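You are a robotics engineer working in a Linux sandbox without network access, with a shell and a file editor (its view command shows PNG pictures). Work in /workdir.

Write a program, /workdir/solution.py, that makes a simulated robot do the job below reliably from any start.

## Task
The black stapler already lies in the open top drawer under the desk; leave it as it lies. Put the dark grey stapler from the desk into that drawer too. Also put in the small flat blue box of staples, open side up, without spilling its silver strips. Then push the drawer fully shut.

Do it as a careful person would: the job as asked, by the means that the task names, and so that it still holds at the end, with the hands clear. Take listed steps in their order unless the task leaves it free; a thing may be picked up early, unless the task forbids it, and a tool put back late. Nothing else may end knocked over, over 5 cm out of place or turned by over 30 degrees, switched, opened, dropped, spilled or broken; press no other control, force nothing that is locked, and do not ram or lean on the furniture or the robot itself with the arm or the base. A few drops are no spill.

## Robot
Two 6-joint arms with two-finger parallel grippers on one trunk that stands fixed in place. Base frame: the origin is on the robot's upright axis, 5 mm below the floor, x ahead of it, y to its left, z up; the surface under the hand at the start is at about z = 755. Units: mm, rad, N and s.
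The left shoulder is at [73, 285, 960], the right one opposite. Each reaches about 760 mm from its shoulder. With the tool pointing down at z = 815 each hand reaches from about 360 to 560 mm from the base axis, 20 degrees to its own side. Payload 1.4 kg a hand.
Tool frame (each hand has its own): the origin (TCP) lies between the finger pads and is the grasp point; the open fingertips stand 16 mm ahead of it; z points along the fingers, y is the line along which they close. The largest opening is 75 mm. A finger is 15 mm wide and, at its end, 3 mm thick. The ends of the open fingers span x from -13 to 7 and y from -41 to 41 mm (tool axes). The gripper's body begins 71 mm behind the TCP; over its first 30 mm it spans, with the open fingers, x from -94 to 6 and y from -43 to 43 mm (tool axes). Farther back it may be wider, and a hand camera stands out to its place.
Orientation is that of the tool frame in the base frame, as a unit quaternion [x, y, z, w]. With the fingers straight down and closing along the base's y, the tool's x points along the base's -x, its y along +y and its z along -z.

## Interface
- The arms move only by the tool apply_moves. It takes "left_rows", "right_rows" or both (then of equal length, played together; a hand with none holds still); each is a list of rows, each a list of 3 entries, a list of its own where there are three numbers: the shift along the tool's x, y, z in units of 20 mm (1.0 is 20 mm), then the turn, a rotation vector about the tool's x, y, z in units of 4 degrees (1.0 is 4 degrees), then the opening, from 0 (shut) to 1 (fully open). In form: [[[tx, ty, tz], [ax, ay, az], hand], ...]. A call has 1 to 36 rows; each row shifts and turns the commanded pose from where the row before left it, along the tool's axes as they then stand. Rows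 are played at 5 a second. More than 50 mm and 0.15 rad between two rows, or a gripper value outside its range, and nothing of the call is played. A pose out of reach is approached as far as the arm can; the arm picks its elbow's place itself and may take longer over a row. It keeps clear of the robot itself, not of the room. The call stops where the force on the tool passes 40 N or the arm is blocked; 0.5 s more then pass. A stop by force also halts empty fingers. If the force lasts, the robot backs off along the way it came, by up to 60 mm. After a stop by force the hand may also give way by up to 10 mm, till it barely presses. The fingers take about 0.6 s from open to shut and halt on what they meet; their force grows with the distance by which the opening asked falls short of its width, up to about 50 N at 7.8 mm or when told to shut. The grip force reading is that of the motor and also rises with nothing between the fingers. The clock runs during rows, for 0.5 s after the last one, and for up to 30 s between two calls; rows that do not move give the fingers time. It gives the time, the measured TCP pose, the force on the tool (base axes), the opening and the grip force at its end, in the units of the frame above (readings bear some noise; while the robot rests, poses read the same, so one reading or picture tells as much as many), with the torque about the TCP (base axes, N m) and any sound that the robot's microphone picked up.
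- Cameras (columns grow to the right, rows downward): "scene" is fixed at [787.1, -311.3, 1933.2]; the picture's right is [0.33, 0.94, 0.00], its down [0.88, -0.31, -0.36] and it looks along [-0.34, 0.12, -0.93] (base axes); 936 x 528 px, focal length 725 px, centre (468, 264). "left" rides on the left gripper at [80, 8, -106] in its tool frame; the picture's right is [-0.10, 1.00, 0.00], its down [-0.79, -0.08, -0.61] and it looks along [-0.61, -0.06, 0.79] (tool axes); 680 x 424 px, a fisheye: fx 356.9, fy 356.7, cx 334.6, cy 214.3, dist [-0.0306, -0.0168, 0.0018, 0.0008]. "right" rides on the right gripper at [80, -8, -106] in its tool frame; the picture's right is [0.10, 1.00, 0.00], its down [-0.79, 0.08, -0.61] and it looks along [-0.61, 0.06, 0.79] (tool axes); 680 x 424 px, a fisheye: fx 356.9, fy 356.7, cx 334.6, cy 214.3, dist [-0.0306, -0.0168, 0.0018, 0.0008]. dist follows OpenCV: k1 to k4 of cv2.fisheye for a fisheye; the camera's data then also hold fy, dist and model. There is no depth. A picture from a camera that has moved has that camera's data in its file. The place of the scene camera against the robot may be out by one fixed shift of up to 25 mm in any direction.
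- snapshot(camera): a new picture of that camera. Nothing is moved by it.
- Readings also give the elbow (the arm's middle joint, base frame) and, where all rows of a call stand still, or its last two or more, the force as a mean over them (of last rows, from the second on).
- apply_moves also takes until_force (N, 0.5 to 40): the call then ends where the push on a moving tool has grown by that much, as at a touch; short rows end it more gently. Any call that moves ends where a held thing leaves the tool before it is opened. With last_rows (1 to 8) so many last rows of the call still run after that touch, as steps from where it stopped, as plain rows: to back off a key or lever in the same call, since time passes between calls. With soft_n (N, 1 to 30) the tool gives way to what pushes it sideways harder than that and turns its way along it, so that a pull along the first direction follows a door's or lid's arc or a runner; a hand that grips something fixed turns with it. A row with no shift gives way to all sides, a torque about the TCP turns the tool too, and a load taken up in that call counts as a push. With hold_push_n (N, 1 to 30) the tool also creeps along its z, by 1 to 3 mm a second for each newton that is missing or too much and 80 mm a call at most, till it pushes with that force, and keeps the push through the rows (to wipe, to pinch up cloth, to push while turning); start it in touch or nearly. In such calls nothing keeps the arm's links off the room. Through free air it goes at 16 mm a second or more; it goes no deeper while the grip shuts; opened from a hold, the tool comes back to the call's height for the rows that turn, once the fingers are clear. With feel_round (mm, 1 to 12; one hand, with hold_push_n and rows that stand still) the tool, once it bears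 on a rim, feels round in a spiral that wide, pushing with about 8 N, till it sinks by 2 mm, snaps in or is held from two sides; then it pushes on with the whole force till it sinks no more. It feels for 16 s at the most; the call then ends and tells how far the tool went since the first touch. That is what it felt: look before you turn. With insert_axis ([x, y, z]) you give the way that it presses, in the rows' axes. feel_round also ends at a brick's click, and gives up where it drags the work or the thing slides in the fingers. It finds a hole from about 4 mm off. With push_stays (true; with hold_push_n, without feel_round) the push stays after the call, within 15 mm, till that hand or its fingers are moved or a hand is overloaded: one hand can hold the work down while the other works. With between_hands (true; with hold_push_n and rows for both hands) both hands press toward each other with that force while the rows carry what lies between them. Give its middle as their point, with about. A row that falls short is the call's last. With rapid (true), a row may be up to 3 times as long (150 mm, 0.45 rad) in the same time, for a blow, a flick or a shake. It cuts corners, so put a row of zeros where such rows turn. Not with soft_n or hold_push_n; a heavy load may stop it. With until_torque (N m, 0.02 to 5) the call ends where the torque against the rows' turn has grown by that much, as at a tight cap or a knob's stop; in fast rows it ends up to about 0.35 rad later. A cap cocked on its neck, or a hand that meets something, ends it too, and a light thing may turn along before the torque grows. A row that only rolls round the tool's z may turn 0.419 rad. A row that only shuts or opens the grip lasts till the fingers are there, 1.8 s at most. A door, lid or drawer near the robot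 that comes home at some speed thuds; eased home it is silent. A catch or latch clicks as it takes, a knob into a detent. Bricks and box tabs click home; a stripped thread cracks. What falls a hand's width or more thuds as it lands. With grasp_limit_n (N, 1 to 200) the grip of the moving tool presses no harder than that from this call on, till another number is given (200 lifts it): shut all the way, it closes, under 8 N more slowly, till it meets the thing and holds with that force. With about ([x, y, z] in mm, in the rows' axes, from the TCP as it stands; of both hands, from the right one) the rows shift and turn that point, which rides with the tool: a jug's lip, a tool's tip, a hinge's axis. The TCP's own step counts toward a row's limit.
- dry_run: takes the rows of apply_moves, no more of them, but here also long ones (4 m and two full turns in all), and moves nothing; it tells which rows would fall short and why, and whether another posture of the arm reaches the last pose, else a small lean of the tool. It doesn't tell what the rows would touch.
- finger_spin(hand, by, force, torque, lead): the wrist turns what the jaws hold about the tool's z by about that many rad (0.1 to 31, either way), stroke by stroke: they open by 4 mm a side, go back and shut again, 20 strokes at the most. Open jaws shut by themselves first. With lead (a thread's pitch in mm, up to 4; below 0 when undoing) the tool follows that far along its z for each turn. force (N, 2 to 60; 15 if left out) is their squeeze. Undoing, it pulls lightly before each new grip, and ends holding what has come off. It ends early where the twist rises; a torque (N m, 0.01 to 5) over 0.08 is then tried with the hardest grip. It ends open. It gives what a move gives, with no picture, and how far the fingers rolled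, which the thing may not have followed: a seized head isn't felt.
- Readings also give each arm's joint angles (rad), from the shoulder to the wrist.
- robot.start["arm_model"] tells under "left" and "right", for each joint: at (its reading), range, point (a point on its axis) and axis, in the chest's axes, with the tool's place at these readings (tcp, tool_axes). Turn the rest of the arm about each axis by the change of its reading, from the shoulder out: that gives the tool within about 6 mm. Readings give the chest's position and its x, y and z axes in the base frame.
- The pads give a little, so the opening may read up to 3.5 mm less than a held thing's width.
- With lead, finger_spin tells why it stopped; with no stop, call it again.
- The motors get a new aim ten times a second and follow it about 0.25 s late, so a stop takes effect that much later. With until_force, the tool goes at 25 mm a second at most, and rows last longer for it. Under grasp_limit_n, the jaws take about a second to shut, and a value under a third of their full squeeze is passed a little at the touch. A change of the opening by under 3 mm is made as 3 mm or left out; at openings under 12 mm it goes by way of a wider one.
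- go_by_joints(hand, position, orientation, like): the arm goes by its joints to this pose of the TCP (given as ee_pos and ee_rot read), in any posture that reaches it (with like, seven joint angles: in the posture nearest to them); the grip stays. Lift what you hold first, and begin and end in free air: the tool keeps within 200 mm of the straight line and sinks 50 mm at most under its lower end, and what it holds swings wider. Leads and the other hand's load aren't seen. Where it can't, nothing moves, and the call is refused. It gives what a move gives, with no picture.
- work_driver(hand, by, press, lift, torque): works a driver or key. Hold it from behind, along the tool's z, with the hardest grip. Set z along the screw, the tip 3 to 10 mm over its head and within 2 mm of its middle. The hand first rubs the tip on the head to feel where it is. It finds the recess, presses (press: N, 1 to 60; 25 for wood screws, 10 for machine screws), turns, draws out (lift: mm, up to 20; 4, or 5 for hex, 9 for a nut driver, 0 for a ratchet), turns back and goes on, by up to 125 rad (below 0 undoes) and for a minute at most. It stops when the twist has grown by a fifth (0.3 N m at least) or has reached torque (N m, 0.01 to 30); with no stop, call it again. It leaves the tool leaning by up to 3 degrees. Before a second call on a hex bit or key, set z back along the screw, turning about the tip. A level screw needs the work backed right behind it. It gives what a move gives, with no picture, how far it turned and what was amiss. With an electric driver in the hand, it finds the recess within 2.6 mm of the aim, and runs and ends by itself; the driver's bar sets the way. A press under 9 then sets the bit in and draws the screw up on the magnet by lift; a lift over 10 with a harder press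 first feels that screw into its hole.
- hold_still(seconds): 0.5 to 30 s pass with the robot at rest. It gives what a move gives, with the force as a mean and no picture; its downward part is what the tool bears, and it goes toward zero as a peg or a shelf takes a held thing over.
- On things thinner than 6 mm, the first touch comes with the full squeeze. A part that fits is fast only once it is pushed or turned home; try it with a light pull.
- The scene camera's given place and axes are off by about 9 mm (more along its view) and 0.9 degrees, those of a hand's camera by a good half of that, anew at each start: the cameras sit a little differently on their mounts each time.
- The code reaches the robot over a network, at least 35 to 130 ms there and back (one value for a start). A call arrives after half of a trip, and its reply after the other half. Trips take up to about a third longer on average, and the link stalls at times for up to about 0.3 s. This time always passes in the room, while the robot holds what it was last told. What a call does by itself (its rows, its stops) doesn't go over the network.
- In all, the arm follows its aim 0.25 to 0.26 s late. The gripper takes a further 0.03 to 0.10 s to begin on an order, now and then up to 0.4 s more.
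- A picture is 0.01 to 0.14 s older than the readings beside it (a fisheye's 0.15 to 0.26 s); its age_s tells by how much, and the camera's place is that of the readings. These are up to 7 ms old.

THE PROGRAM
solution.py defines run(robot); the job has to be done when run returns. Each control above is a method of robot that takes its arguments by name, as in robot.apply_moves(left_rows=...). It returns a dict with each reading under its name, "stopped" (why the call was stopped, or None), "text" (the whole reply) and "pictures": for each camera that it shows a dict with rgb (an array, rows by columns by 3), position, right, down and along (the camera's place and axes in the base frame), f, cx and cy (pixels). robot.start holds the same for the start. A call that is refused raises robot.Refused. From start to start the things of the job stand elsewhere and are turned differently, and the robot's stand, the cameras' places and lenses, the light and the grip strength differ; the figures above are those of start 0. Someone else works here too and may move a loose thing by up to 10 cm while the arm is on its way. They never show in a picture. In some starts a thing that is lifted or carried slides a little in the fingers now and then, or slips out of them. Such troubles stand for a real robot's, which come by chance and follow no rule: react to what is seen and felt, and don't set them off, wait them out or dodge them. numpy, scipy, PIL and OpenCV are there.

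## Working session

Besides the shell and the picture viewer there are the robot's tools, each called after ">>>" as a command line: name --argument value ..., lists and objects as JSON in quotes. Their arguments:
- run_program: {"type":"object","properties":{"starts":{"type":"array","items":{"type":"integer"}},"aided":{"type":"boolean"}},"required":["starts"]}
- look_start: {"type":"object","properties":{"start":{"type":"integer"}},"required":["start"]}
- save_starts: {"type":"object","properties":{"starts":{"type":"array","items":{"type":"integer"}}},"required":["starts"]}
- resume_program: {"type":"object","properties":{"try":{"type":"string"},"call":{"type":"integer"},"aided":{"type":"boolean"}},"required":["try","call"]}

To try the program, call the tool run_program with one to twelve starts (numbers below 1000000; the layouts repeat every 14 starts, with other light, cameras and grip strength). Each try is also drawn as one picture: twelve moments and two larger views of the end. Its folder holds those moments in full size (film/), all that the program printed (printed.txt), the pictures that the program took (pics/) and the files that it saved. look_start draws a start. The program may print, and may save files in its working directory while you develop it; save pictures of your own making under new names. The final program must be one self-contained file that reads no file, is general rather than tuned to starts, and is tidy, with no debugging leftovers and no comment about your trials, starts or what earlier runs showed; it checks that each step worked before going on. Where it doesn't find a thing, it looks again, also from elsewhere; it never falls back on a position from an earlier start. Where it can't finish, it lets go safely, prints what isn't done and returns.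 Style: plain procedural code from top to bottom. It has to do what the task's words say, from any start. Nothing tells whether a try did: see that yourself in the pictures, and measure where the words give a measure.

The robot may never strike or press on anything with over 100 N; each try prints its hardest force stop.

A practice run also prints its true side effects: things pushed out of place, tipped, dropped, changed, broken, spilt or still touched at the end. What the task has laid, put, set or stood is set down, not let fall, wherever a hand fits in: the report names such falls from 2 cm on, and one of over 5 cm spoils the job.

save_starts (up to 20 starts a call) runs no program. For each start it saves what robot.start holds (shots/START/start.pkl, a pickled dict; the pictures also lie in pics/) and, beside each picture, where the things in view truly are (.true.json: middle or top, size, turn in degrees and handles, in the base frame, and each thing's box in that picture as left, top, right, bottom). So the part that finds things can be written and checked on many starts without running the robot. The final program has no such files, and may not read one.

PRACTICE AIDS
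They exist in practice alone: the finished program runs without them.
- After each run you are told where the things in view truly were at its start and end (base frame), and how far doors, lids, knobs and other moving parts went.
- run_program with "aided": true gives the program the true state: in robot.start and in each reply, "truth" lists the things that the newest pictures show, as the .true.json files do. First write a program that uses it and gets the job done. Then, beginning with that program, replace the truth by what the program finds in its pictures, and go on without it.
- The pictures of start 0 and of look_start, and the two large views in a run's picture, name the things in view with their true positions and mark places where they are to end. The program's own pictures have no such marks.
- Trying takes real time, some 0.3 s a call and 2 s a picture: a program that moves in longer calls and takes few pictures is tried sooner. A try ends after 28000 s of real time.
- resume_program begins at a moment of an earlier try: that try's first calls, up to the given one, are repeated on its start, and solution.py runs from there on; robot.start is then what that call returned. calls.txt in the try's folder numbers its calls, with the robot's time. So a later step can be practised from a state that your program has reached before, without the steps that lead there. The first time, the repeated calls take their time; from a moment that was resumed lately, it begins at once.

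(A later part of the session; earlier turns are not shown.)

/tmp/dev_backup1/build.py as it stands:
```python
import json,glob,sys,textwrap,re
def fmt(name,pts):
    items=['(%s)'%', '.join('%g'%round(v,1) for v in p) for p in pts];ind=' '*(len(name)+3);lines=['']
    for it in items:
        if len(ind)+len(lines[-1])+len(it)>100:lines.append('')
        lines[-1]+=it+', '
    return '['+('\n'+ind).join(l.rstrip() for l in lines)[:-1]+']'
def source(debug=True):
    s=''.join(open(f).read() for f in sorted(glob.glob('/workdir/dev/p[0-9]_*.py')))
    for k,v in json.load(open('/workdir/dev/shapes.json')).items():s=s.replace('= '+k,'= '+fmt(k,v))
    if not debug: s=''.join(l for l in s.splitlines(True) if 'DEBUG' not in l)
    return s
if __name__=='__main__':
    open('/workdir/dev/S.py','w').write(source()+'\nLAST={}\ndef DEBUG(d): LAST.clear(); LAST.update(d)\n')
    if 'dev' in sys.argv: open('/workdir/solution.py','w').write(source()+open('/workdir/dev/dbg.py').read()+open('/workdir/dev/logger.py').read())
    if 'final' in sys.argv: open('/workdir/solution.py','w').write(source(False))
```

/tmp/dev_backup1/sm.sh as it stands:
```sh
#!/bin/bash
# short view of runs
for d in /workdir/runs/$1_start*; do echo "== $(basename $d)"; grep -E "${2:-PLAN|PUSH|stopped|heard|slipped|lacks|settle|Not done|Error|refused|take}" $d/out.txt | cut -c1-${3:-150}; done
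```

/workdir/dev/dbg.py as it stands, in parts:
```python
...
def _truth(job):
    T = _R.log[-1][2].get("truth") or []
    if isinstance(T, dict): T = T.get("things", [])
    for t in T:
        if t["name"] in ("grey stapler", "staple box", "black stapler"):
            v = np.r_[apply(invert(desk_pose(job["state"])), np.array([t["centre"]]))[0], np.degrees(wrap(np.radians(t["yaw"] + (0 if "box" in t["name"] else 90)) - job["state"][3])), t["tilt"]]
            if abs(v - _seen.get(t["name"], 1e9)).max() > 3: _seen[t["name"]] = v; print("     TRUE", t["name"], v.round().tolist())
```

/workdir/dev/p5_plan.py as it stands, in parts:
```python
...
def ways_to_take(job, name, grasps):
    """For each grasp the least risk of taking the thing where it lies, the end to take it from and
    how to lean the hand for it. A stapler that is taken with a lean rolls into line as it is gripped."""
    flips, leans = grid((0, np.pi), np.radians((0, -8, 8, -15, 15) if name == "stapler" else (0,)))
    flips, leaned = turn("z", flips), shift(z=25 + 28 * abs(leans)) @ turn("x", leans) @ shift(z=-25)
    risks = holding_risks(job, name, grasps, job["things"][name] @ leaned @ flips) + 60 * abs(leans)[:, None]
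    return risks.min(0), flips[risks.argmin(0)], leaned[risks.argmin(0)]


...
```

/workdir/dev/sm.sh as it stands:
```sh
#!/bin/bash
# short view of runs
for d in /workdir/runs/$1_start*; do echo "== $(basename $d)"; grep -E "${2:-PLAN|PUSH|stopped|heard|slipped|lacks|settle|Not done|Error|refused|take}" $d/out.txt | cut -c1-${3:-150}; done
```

>>> run_program --starts '[4,5,6,7,8,9,10,11]' --aided true

```text
start 4: the program ran to its end; ended at 155 s after 86 calls; force stops 0; side effects: none; picture: runs/010_start4/film.png
truly, at the start (base frame, mm): grey stapler middle [297.0, -256.0, 765.0], turned -8.0 degrees; top desk drawer top [502.0, 41.0, 469.0], turned -176.0 degrees; staple box middle [431.0, -230.0, 756.0], turned -176.0 degrees; top drawer middle [503.0, 55.0, 495.0], slid to 341.0 (shut 0.0, open 350.0); grey stapler lever middle [298.0, -248.0, 792.0], turned to -0.0 degrees (shut 0.0, open 10.0); grey stapler tray middle [299.0, -244.0, 775.0], slid to 0.2 (shut 0.0, open 82.0); staple strip middle [405.0, -233.0, 756.0], turned -173.0 degrees; staple strip middle [431.0, -231.0, 756.0], turned -176.0 degrees; staple strip middle [457.0, -228.0, 756.0], turned -179.0 degrees; drawer key middle [339.0, 214.0, 578.0], turned to 0.0 degrees (shut 0.0, open 90.0)
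truly, at the end (base frame, mm): top drawer middle [524.0, -285.0, 495.0], slid to -0.0 (shut 0.0, open 350.0); desk lamp middle [155.0, -773.0, 976.0], turned -86.0 degrees; desk lamp switch middle [229.0, -815.0, 770.0], slid to -0.0 (shut 0.0, open 2.0); desk lamp plug middle [361.0, -875.0, 919.0], turned -176.0 degrees; white box lid middle [584.0, -761.0, 933.0], turned -176.0 degrees; desk lamp cord middle [355.0, -839.0, 792.0]
truly, parts that move: top drawer slides from 0 (shut) to 350 (open) mm: 341 at the start, -0 to 341 on the way, -0 at the end; grey stapler lever turns from 0 (shut) to 10 (open) degrees: -0 at the start, -0 to -0 on the way, -0 at the end; grey stapler tray slides from 0 (shut) to 82 (open) mm: 0.2 at the start, 0.1 to 0.2 on the way, 0.1 at the end; drawer key turns from 0 (shut) to 90 (open) degrees: 0 at the start, 0 to 0 on the way, 0 at the end; black stapler lever turns from 0 (shut) to 12 (open) degrees: -0 at the start, -0 to -0 on the way, -0 at the end; grey stapler magazine turns from 0 (shut) to 6 (open) degrees: 0 at the start, 0 to 0 on the way, 0 at the end; black stapler magazine turns from 0 (shut) to 8 (open) degrees: 0 at the start, 0 to 0 on the way, 0 at the end; black stapler tray slides from 0 (shut) to 82 (open) mm: 0.2 at the start, 0.2 to 0.2 on the way, 0.2 at the end
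Done: both things are in the drawer and it is shut. | cpu 25 s

start 5: the program ran to its end; ended at 185 s after 95 calls; force stops 0; side effects: none; picture: runs/010_start5/film.png
truly, at the start (base frame, mm): grey stapler middle [219.0, -373.0, 774.0], turned 172.0 degrees; top desk drawer top [463.0, 4.0, 478.0], turned -179.0 degrees; staple box middle [379.0, -263.0, 765.0], turned -179.0 degrees; top drawer middle [464.0, 18.0, 505.0], slid to 341.0 (shut 0.0, open 350.0); staple strip middle [353.0, -265.0, 765.0], turned -176.0 degrees; staple strip middle [379.0, -264.0, 765.0], turned -179.0 degrees; staple strip middle [405.0, -263.0, 765.0], turned 178.0 degrees; grey stapler release button middle [229.0, -304.0, 773.0], slid to -0.0 (shut 0.0, open 3.0); grey stapler lever middle [218.0, -380.0, 802.0], turned to -0.0 degrees (shut 0.0, open 10.0); drawer key middle [307.0, 184.0, 587.0], turned to 0.0 degrees (shut 0.0, open 90.0)
truly, at the end (base frame, mm): top drawer middle [469.0, -323.0, 505.0], slid to -0.0 (shut 0.0, open 350.0); desk lamp middle [78.0, -793.0, 986.0], turned -89.0 degrees; white box lid middle [508.0, -801.0, 942.0], turned -179.0 degrees; white storage box middle [508.0, -801.0, 858.0], turned -179.0 degrees
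truly, parts that move: top drawer slides from 0 (shut) to 350 (open) mm: 341 at the start, -0 to 341 on the way, -0 at the end; grey stapler release button slides from 0 (shut) to 3 (open) mm: -0 at the start, -0 to -0 on the way, -0 at the end; grey stapler lever turns from 0 (shut) to 10 (open) degrees: -0 at the start, -0 to 0.9 on the way, -0 at the end; drawer key turns from 0 (shut) to 90 (open) degrees: 0 at the start, 0 to 0 on the way, 0 at the end; grey stapler tray slides from 0 (shut) to 82 (open) mm: 0.2 at the start, 0.2 to 0.2 on the way, 0.2 at the end; black stapler lever turns from 0 (shut) to 12 (open) degrees: -0 at the start, -0 to -0 on the way, -0 at the end; middle drawer slides from 0 (shut) to 350 (open) mm: 0 at the start, 0 to 0 on the way, 0 at the end; lock bar slides from 0 (shut) to 6 (open) mm: -0 at the start, -0 to -0 on the way, -0 at the end
Done: both things are in the drawer and it is shut. | cpu 60 s

start 6: the program ran to its end; ended at 197 s after 115 calls; force stops 0; side effects: none; picture: runs/010_start6/film.png
truly, at the start (base frame, mm): grey stapler middle [299.0, -267.0, 763.0], turned -171.0 degrees; top desk drawer top [534.0, 45.0, 467.0], turned -176.0 degrees; staple box middle [467.0, -227.0, 754.0], turned -176.0 degrees; top drawer middle [534.0, 59.0, 494.0], slid to 341.0 (shut 0.0, open 350.0); grey stapler lever middle [300.0, -275.0, 791.0], turned to -0.0 degrees (shut 0.0, open 10.0); grey stapler release button middle [288.0, -198.0, 762.0], slid to -0.0 (shut 0.0, open 3.0); staple strip middle [441.0, -231.0, 754.0], turned -173.0 degrees; staple strip middle [467.0, -228.0, 754.0], turned -176.0 degrees; staple strip middle [493.0, -225.0, 754.0], turned -179.0 degrees; drawer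 key middle [367.0, 215.0, 576.0], turned to 0.0 degrees (shut 0.0, open 90.0)
truly, at the end (base frame, mm): top drawer middle [561.0, -281.0, 494.0], slid to -0.0 (shut 0.0, open 350.0); desk lamp middle [199.0, -775.0, 975.0], turned -86.0 degrees; desk lamp switch middle [275.0, -816.0, 769.0], slid to -0.0 (shut 0.0, open 2.0); invoice top sheet middle [-79.0, -556.0, 748.0], its own corners [[-20.0, -442.0, 748.0], [-166.0, -461.0, 748.0], [-139.0, -669.0, 748.0], [8.0, -650.0, 748.0]], 100% lying open; invoice bottom sheet middle [-84.0, -553.0, 747.0], its own corners [[-27.0, -438.0, 747.0], [-173.0, -461.0, 747.0], [-140.0, -668.0, 747.0], [6.0, -645.0, 747.0]], 100% lying open; desk lamp plug middle [407.0, -874.0, 917.0], turned -176.0 degrees
truly, parts that move: top drawer slides from 0 (shut) to 350 (open) mm: 341 at the start, -0 to 341 on the way, -0 at the end; grey stapler lever turns from 0 (shut) to 10 (open) degrees: -0 at the start, -0 to -0 on the way, -0 at the end; grey stapler release button slides from 0 (shut) to 3 (open) mm: -0 at the start, -0 to -0 on the way, -0 at the end; drawer key turns from 0 (shut) to 90 (open) degrees: 0 at the start, 0 to 0 on the way, 0 at the end; grey stapler tray slides from 0 (shut) to 82 (open) mm: 0.2 at the start, 0.2 to 0.2 on the way, 0.2 at the end; black stapler lever turns from 0 (shut) to 12 (open) degrees: -0 at the start, -0 to -0 on the way, -0 at the end; black stapler tray slides from 0 (shut) to 82 (open) mm: 0.2 at the start, 0.2 to 0.2 on the way, 0.2 at the end; black stapler magazine turns from 0 (shut) to 8 (open) degrees: 0 at the start, 0 to 0 on the way, 0 at the end
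Done: both things are in the drawer and it is shut. | cpu 30 s

start 7: the program ran to its end; ended at 143 s after 86 calls; force stops 0; side effects: none; picture: runs/010_start7/film.png
truly, at the start (base frame, mm): grey stapler middle [242.0, -441.0, 768.0], turned 54.0 degrees; top desk drawer top [454.0, -93.0, 472.0], turned 174.0 degrees; staple box middle [339.0, -348.0, 759.0], turned 174.0 degrees; top drawer middle [457.0, -80.0, 499.0], slid to 341.0 (shut 0.0, open 350.0); grey stapler lever middle [236.0, -436.0, 796.0], turned to -0.0 degrees (shut 0.0, open 10.0); grey stapler magazine middle [245.0, -443.0, 784.0], turned to 0.0 degrees (shut 0.0, open 6.0); grey stapler tray middle [233.0, -434.0, 779.0], slid to 0.2 (shut 0.0, open 82.0); staple strip middle [313.0, -348.0, 759.0], turned 177.0 degrees; staple strip middle [339.0, -349.0, 759.0], turned 174.0 degrees; staple strip middle [364.0, -351.0, 759.0], turned 171.0 degrees; drawer key middle [321.0, 104.0, 581.0], turned to 0.0 degrees (shut 0.0, open 90.0)
truly, at the end (base frame, mm): top drawer middle [421.0, -419.0, 499.0], slid to -0.0 (shut 0.0, open 350.0); drawer key middle [285.0, -235.0, 581.0], turned to 0.0 degrees (shut 0.0, open 90.0)
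truly, parts that move: top drawer slides from 0 (shut) to 350 (open) mm: 341 at the start, -0 to 341 on the way, -0 at the end; grey stapler lever turns from 0 (shut) to 10 (open) degrees: -0 at the start, -0 to -0 on the way, -0 at the end; grey stapler magazine turns from 0 (shut) to 6 (open) degrees: 0 at the start, 0 to 0 on the way, 0 at the end; grey stapler tray slides from 0 (shut) to 82 (open) mm: 0.2 at the start, 0.2 to 0.2 on the way, 0.2 at the end; drawer key turns from 0 (shut) to 90 (open) degrees: 0 at the start, 0 to 0 on the way, 0 at the end; black stapler lever turns from 0 (shut) to 12 (open) degrees: -0 at the start, -0 to -0 on the way, -0 at the end; middle drawer slides from 0 (shut) to 350 (open) mm: 0 at the start, 0 to 0 on the way, 0 at the end; lock bar slides from 0 (shut) to 6 (open) mm: -0 at the start, -0 to -0 on the way, -0 at the end
Done: both things are in the drawer and it is shut. | cpu 25 s

start 8: the program ran to its end; ended at 187 s after 102 calls; force stops 0; side effects: none; picture: runs/010_start8/film.png
truly, at the start (base frame, mm): grey stapler middle [286.0, -449.0, 763.0], turned 47.0 degrees; top desk drawer top [520.0, -52.0, 467.0], turned -179.0 degrees; staple box middle [434.0, -319.0, 754.0], turned -179.0 degrees; top drawer middle [521.0, -38.0, 493.0], slid to 341.0 (shut 0.0, open 350.0); grey stapler lever middle [280.0, -444.0, 791.0], turned to -0.0 degrees (shut 0.0, open 10.0); grey stapler tray middle [277.0, -441.0, 774.0], slid to 0.2 (shut 0.0, open 82.0); grey stapler magazine middle [288.0, -451.0, 778.0], turned to 0.0 degrees (shut 0.0, open 6.0); staple strip middle [408.0, -321.0, 754.0], turned -176.0 degrees; staple strip middle [434.0, -320.0, 754.0], turned -179.0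 degrees; staple strip middle [460.0, -318.0, 754.0], turned 178.0 degrees; drawer key middle [365.0, 129.0, 576.0], turned to 0.0 degrees (shut 0.0, open 90.0)
truly, at the end (base frame, mm): top drawer middle [524.0, -379.0, 493.0], slid to -0.0 (shut 0.0, open 350.0); desk lamp middle [130.0, -847.0, 975.0], turned -89.0 degrees
truly, parts that move: top drawer slides from 0 (shut) to 350 (open) mm: 341 at the start, -0 to 341 on the way, -0 at the end; grey stapler lever turns from 0 (shut) to 10 (open) degrees: -0 at the start, -0 to -0 on the way, -0 at the end; grey stapler tray slides from 0 (shut) to 82 (open) mm: 0.2 at the start, 0 to 0.2 on the way, 0 at the end; grey stapler magazine turns from 0 (shut) to 6 (open) degrees: 0 at the start, 0 to 0 on the way, 0 at the end; drawer key turns from 0 (shut) to 90 (open) degrees: 0 at the start, 0 to 0 on the way, 0 at the end; black stapler lever turns from 0 (shut) to 12 (open) degrees: -0 at the start, -0 to -0 on the way, -0 at the end; middle drawer slides from 0 (shut) to 350 (open) mm: 0 at the start, 0 to 0 on the way, 0 at the end; lock bar slides from 0 (shut) to 6 (open) mm: -0 at the start, -0 to -0 on the way, -0 at the end
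Done: both things are in the drawer and it is shut. | cpu 39 s

start 9: the program ran to its end; ended at 167 s after 94 calls; force stops 0; side effects: none; picture: runs/010_start9/film.png
truly, at the start (base frame, mm): grey stapler middle [301.0, -486.0, 758.0], turned -21.0 degrees; top desk drawer top [528.0, -105.0, 462.0], turned 175.0 degrees; staple box middle [415.0, -361.0, 749.0], turned 175.0 degrees; top drawer middle [530.0, -91.0, 488.0], slid to 341.0 (shut 0.0, open 350.0); grey stapler lever middle [304.0, -479.0, 785.0], turned to -0.0 degrees (shut 0.0, open 10.0); grey stapler tray middle [305.0, -476.0, 768.0], slid to 0.2 (shut 0.0, open 82.0); grey stapler magazine middle [300.0, -489.0, 773.0], turned to 0.0 degrees (shut 0.0, open 6.0); staple strip middle [389.0, -361.0, 749.0], turned 178.0 degrees; staple strip middle [415.0, -362.0, 749.0], turned 175.0 degrees; staple strip middle [441.0, -364.0, 749.0], turned 172.0 degrees; drawer key middle [392.0, 91.0, 571.0], turned to 0.0 degrees (shut 0.0, open 90.0)
truly, at the end (base frame, mm): top drawer middle [498.0, -431.0, 488.0], slid to -0.0 (shut 0.0, open 350.0); drawer key middle [361.0, -248.0, 571.0], turned to 0.0 degrees (shut 0.0, open 90.0)
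truly, parts that move: top drawer slides from 0 (shut) to 350 (open) mm: 341 at the start, -0 to 341 on the way, -0 at the end; grey stapler lever turns from 0 (shut) to 10 (open) degrees: -0 at the start, -0 to -0 on the way, -0 at the end; grey stapler tray slides from 0 (shut) to 82 (open) mm: 0.2 at the start, 0 to 0.2 on the way, 0 at the end; grey stapler magazine turns from 0 (shut) to 6 (open) degrees: 0 at the start, 0 to 0 on the way, 0 at the end; drawer key turns from 0 (shut) to 90 (open) degrees: 0 at the start, 0 to 0 on the way, 0 at the end; black stapler lever turns from 0 (shut) to 12 (open) degrees: -0 at the start, -0 to -0 on the way, -0 at the end; black stapler tray slides from 0 (shut) to 82 (open) mm: 0.2 at the start, 0.2 to 0.2 on the way, 0.2 at the end; middle drawer slides from 0 (shut) to 350 (open) mm: 0 at the start, 0 to 0 on the way, 0 at the end
Done: both things are in the drawer and it is shut. | cpu 25 s

start 10: the program ran to its end; ended at 171 s after 95 calls; force stops 0; side effects: none; picture: runs/010_start10/film.png
truly, at the start (base frame, mm): grey stapler middle [297.0, -465.0, 771.0], turned 115.0 degrees; top desk drawer top [518.0, -81.0, 475.0], turned 177.0 degrees; staple box middle [415.0, -342.0, 762.0], turned 177.0 degrees; top drawer middle [520.0, -68.0, 502.0], slid to 341.0 (shut 0.0, open 350.0); staple strip middle [389.0, -342.0, 762.0], turned 180.0 degrees; grey stapler lever middle [290.0, -468.0, 799.0], turned to -0.0 degrees (shut 0.0, open 10.0); grey stapler magazine middle [300.0, -464.0, 787.0], turned to 0.0 degrees (shut 0.0, open 6.0); staple strip middle [415.0, -343.0, 762.0], turned 177.0 degrees; grey stapler tray middle [287.0, -470.0, 782.0], slid to 0.2 (shut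 0.0, open 82.0); grey stapler release button middle [361.0, -436.0, 770.0], slid to -0.0 (shut 0.0, open 3.0); staple strip middle [441.0, -343.0, 762.0], turned 174.0 degrees; drawer key middle [376.0, 110.0, 584.0], turned to 0.0 degrees (shut 0.0, open 90.0)
truly, at the end (base frame, mm): top drawer middle [500.0, -408.0, 502.0], slid to -0.0 (shut 0.0, open 350.0); drawer key middle [356.0, -231.0, 584.0], turned to 0.0 degrees (shut 0.0, open 90.0)
truly, parts that move: top drawer slides from 0 (shut) to 350 (open) mm: 341 at the start, -0 to 341 on the way, -0 at the end; grey stapler lever turns from 0 (shut) to 10 (open) degrees: -0 at the start, -0 to -0 on the way, -0 at the end; grey stapler magazine turns from 0 (shut) to 6 (open) degrees: 0 at the start, 0 to 0 on the way, 0 at the end; grey stapler tray slides from 0 (shut) to 82 (open) mm: 0.2 at the start, 0 to 0.2 on the way, 0 at the end; grey stapler release button slides from 0 (shut) to 3 (open) mm: -0 at the start, -0 to -0 on the way, -0 at the end; drawer key turns from 0 (shut) to 90 (open) degrees: 0 at the start, 0 to 0 on the way, 0 at the end; black stapler lever turns from 0 (shut) to 12 (open) degrees: -0 at the start, -0 to -0 on the way, -0 at the end; black stapler tray slides from 0 (shut) to 82 (open) mm: 0.2 at the start, 0.2 to 0.2 on the way, 0.2 at the end
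Done: both things are in the drawer and it is shut. | cpu 25 s

start 11: the program ran to its end; ended at 169 s after 96 calls; force stops 0; side effects: none; picture: runs/010_start11/film.png
truly, at the start (base frame, mm): grey stapler middle [281.0, -301.0, 765.0], turned 140.0 degrees; top desk drawer top [524.0, -42.0, 469.0], turned -178.0 degrees; staple box middle [445.0, -310.0, 756.0], turned -178.0 degrees; top drawer middle [525.0, -28.0, 496.0], slid to 341.0 (shut 0.0, open 350.0); grey stapler lever middle [276.0, -307.0, 793.0], turned to -0.0 degrees (shut 0.0, open 10.0); grey stapler release button middle [326.0, -247.0, 765.0], slid to -0.0 (shut 0.0, open 3.0); staple strip middle [419.0, -313.0, 756.0], turned -175.0 degrees; staple strip middle [445.0, -311.0, 756.0], turned -178.0 degrees; staple strip middle [471.0, -309.0, 756.0], turned 179.0 degrees; drawer key middle [365.0, 136.0, 578.0], turned to 0.0 degrees (shut 0.0, open 90.0)
truly, at the end (base frame, mm): top drawer middle [537.0, -369.0, 496.0], slid to -0.0 (shut 0.0, open 350.0); desk lamp middle [154.0, -846.0, 977.0], turned -88.0 degrees
truly, parts that move: top drawer slides from 0 (shut) to 350 (open) mm: 341 at the start, -0 to 341 on the way, -0 at the end; grey stapler lever turns from 0 (shut) to 10 (open) degrees: -0 at the start, -0 to -0 on the way, -0 at the end; grey stapler release button slides from 0 (shut) to 3 (open) mm: -0 at the start, -0 to -0 on the way, -0 at the end; drawer key turns from 0 (shut) to 90 (open) degrees: 0 at the start, 0 to 0 on the way, 0 at the end; grey stapler tray slides from 0 (shut) to 82 (open) mm: 0.2 at the start, 0.1 to 0.2 on the way, 0.1 at the end; black stapler lever turns from 0 (shut) to 12 (open) degrees: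 -0 at the start, -0 to -0 on the way, -0 at the end; middle drawer slides from 0 (shut) to 350 (open) mm: 0 at the start, 0 to 0 on the way, 0 at the end; lock bar slides from 0 (shut) to 6 (open) mm: -0 at the start, -0 to -0 on the way, -0 at the end
Done: both things are in the drawer and it is shut. | cpu 31 s
```

```bash
cd /workdir/dev && ./sm.sh 010 "TRUE (grey|staple)|stopped|slipped|lacks|settle|refused" 110 | awk '/TRUE/{gsub(/\.0/,"");sub(/ *TRUE (grey |staple )/,"");printf "%s ",$0;next}{print "\n"$0}' | grep -v '^$'; grep -h steer ../runs/010_start6/out.txt | head -30 | cut -c1-90
```

```text
== 010_start10
stapler [-196, -396, 296, -151, 0] box [-86, -265, 287, -179, 0] stapler [-194, -392, 294, -151, 0] box [-84, -262, 285, -179, 0] stapler [-41, -64, 146, -180, 1] stapler [-44, -55, 144, 179, 1] stapler [-45, -54, 91, 179, 0] stapler [-44, -55, 14, 179, 0] box [-53, 30, 138, -91, 2] box [-54, 33, 81, -91, 1] box [-60, 32, 5, -91, 0] stapler [-44, -330, 15, 179, 0] box [-60, -245, 6, -91, 0] 
== 010_start11
stapler [-257, -252, 293, -132, 0] box [-94, -267, 284, -180, 0] box [-91, -265, 284, 180, 0] stapler [-256, -249, 293, -133, 0] stapler [-61, -70, 147, -180, 0] stapler [-61, -68, 88, 179, 0] stapler [-58, -68, 13, 179, 0] box [-56, 29, 137, -107, 1] box [-62, 27, 80, -106, 1] box [-65, 33, 4, -109, 0] stapler [-59, -346, 13, 180, 0] box [-67, -246, 4, -108, 0] 
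== 010_start4
stapler [-221, -287, 294, 78, 0] box [-86, -271, 285, 180, 0] stapler [-10, 80, 135, -121, 12] stapler [-10, 84, 82, -120, 11] box [-87, -268, 286, -180, 0] stapler [-9, 84, 15, -120, 0] box [-73, -62, 138, 180, 1] box [-79, -60, 80, 179, 1] box [-76, -61, 6, -179, 0] stapler [-12, -258, 15, -120, 0] box [-80, -407, 6, -179, 0] 
== 010_start5
stapler [-252, -371, 296, -99, 0] box [-89, -265, 287, 180, 0] stapler [-53, -76, 145, 178, 3] box [-91, -269, 287, 179, 0] stapler [-52, -72, 88, 178, 3] stapler [-55, -72, 16, 178, 0] box [-54, 14, 140, -91, 1] box [-56, 16, 136, -91, 0] box [-58, 17, 81, -91, 0] box [-61, 17, 7, -93, 0] stapler [-55, -413, 15, 179, 0] box [-64, -327, 6, -92, 0] 
== 010_start6
stapler [-258, -289, 294, -85, 0] box [-87, -262, 285, 180, 0] stapler [-235, -196, 340, 180, 0] stapler [-237, -196, 295, 179, 0] stapler [-13, 84, 142, -136, 1] stapler [-12, 91, 91, -136, 1] stapler [-11, 89, 14, -136, 0] box [-74, -57, 134, 179, 6] box [-74, -53, 131, -180, 5] box [-77, -54, 80, 179, 5] box [-76, -55, 6, -178, 0] stapler [-11, -253, 15, -136, 0] box [-78, -397, 6, -178, 0] 
== 010_start7
stapler [-175, -367, 295, 150, 0] box [-89, -264, 286, -180, 0] stapler [-174, -371, 295, 150, 0] box [-88, -267, 286, -180, 0] stapler [-56, -55, 147, 179, 1] stapler [-58, -47, 144, -180, 1] stapler [-57, -46, 91, -180, 1] stapler [-57, -46, 15, -180, 0] box [-46, 52, 139, -91, 2] box [-51, 49, 82, -90, 1] box [-51, 52, 6, -91, 0] stapler [-55, -386, 15, -180, 0] box [-50, -291, 6, -91, 0] 
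== 010_start8
stapler [-241, -399, 296, 136, 0] box [-91, -270, 287, -180, 0] stapler [-47, -68, 151, 180, 0] stapler [-51, -73, 95, 180, 0] stapler [-50, -72, 16, 180, 0] box [-58, 15, 142, -90, 1] box [-59, 18, 134, -90, 0] box [-62, 18, 85, -90, 0] box [-67, 16, 6, -90, 0] stapler [-47, -352, 16, 180, 0] box [-65, -264, 7, -90, 0] 
== 010_start9
stapler [-185, -399, 292, 74, 0] box [-82, -264, 283, 180, 0] box [-85, -265, 285, -179, 0] stapler [-49, -77, 153, 179, 1] stapler [-51, -70, 143, -180, 1] stapler [-54, -69, 91, -180, 1] stapler [-51, -69, 15, -180, 0] box [-50, 18, 138, -91, 1] box [-54, 18, 82, -90, 0] box [-60, 19, 5, -92, 0] stapler [-48, -67, 15, 180, 0] stapler [-50, -346, 15, 180, 0] box [-61, -260, 6, -92, 0] 
9   steer [-0.2, -2.0, 1.8, -0.1, 0.2, -0.7] was [-0.1, -0.4, 21.8]
11   steer [-0.6, 0.8, -0.3, -0.1, 0.2, 0.1] was [-0.8, -2.2, 16.4]
13   steer [0.6, 0.3, 0.1, -0.2, 0.1, 0.4] was [0.7, 2.1, 4.5]
14   steer [0.7, 0.7, 0.2, 0.1, 0.1, -0.3] was [-2.1, 0.5, 33.9]
15   steer [0.5, -0.8, 0.7, -0.0, -0.3, -0.3] was [-1.5, 1.4, 22.8]
25   steer [0.7, 1.0, 0.1, -0.0, -0.3, -0.1] was [2.5, 1.9, 18.7]
26   steer [0.5, 0.1, 0.1, -0.1, 0.5, 0.2] was [0.1, 1.8, 17.6]
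33   steer [-0.5, 0.3, -0.9, -0.1, -0.2, -0.2] was [-6.5, -4.4, -98.4]
39   steer [1.2, -0.3, -1.5, -0.1, 0.0, -0.1] was [-7.5, 4.7, 24.7]
41   steer [0.1, 0.8, 3.9, 0.2, -0.1, 0.4] was [-8.0, -0.8, 20.7]
43   steer [-0.2, -0.6, -3.0, -0.2, 0.1, -0.1] was [-8.6, -1.1, 34.7]
44   steer [0.5, 1.1, 1.7, 0.0, -0.0, 0.4] was [-5.6, -1.7, 25.4]
53   steer [0.3, 2.1, 0.8, -0.3, -0.6, -0.1] was [-6.8, -5.0, 49.4]
55   steer [-0.0, -2.0, -1.5, -0.2, 0.2, -0.2] was [-10.5, 0.1, 42.7]
56   steer [0.1, -0.2, -0.1, 0.1, 0.1, 0.2] was [-6.1, -3.1, 23.6]
63   steer [2.1, -0.3, -0.1, -0.0, 0.3, -0.2] was [24.1, 6.0, -96.3]
70   steer [0.9, -0.1, -0.5, 0.2, 0.0, -0.1] was [7.5, 3.6, 26.0]
72   steer [1.8, -0.3, 1.1, -0.1, 0.7, 0.1] was [3.5, 1.5, 18.1]
74   steer [-1.5, -0.5, -0.8, -0.1, -0.1, 0.0] was [1.9, 1.0, 16.3]
83   steer [6.6, 4.8, 6.1, -0.3, 0.6, 0.6] was [5.8, 3.0, 2.5]
84   steer [-3.3, -2.7, -3.6, -0.4, -0.5, -0.2] was [-7.5, 4.4, -1.8]
86   steer [-1.2, -2.0, -2.6, 0.2, -0.3, -0.3] was [18.0, -0.8, 50.5]
88   steer [1.4, 0.7, 1.6, 0.0, 0.1, 0.2] was [12.9, -0.5, 45.4]
89   steer [-2.0, -2.4, -1.6, -0.2, -0.1, -0.1] was [4.9, 1.4, 21.2]
96   steer [-1.2, -0.3, -0.9, 0.2, -0.6, -0.5] was [-32.3, 0.2, -99.4]
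104   steer [1.1, 2.6, 1.5, -0.1, -0.3, 0.4] was [-18.9, -15.8, 27.0]
105   steer [6.5, 2.3, 3.2, -0.6, 0.6, 0.9] was [-42.7, -15.5, 43.1]
106   steer [3.1, 4.8, 3.2, -0.3, 1.3, 0.7] was [-48.4, -16.4, 45.7]
107   steer [3.7, 5.7, 3.7, 0.4, 0.3, 1.2] was [-45.7, -14.7, 42.9]
108   steer [1.3, 6.4, 3.2, 0.4, 0.4, 1.0] was [-45.0, -13.4, 44.7]
```

```bash
cd /workdir/dev && sed -i 's/+ 60 \* abs(leans)/+ 150 * abs(leans)/' p5_plan.py && python3 build.py dev; cat > tr.sh <<'E'
#!/bin/bash
./sm.sh $1 "TRUE (grey|staple)|stopped|slipped|lacks|settle|refused|thud|Not done" 110 | awk '/TRUE/{gsub(/\.0|,/,"");sub(/ *TRUE (grey |staple )/,"");sub(/stapler /,"S");sub(/box /,"B");printf "%s ",$0;next}{print "\n"$0}' | grep -v '^$'
E
chmod +x tr.sh; sed -i 's/\.max() > 3: _seen/.max() > 6: _seen/' dbg.py; python3 build.py dev
```

```text
(no output)
```

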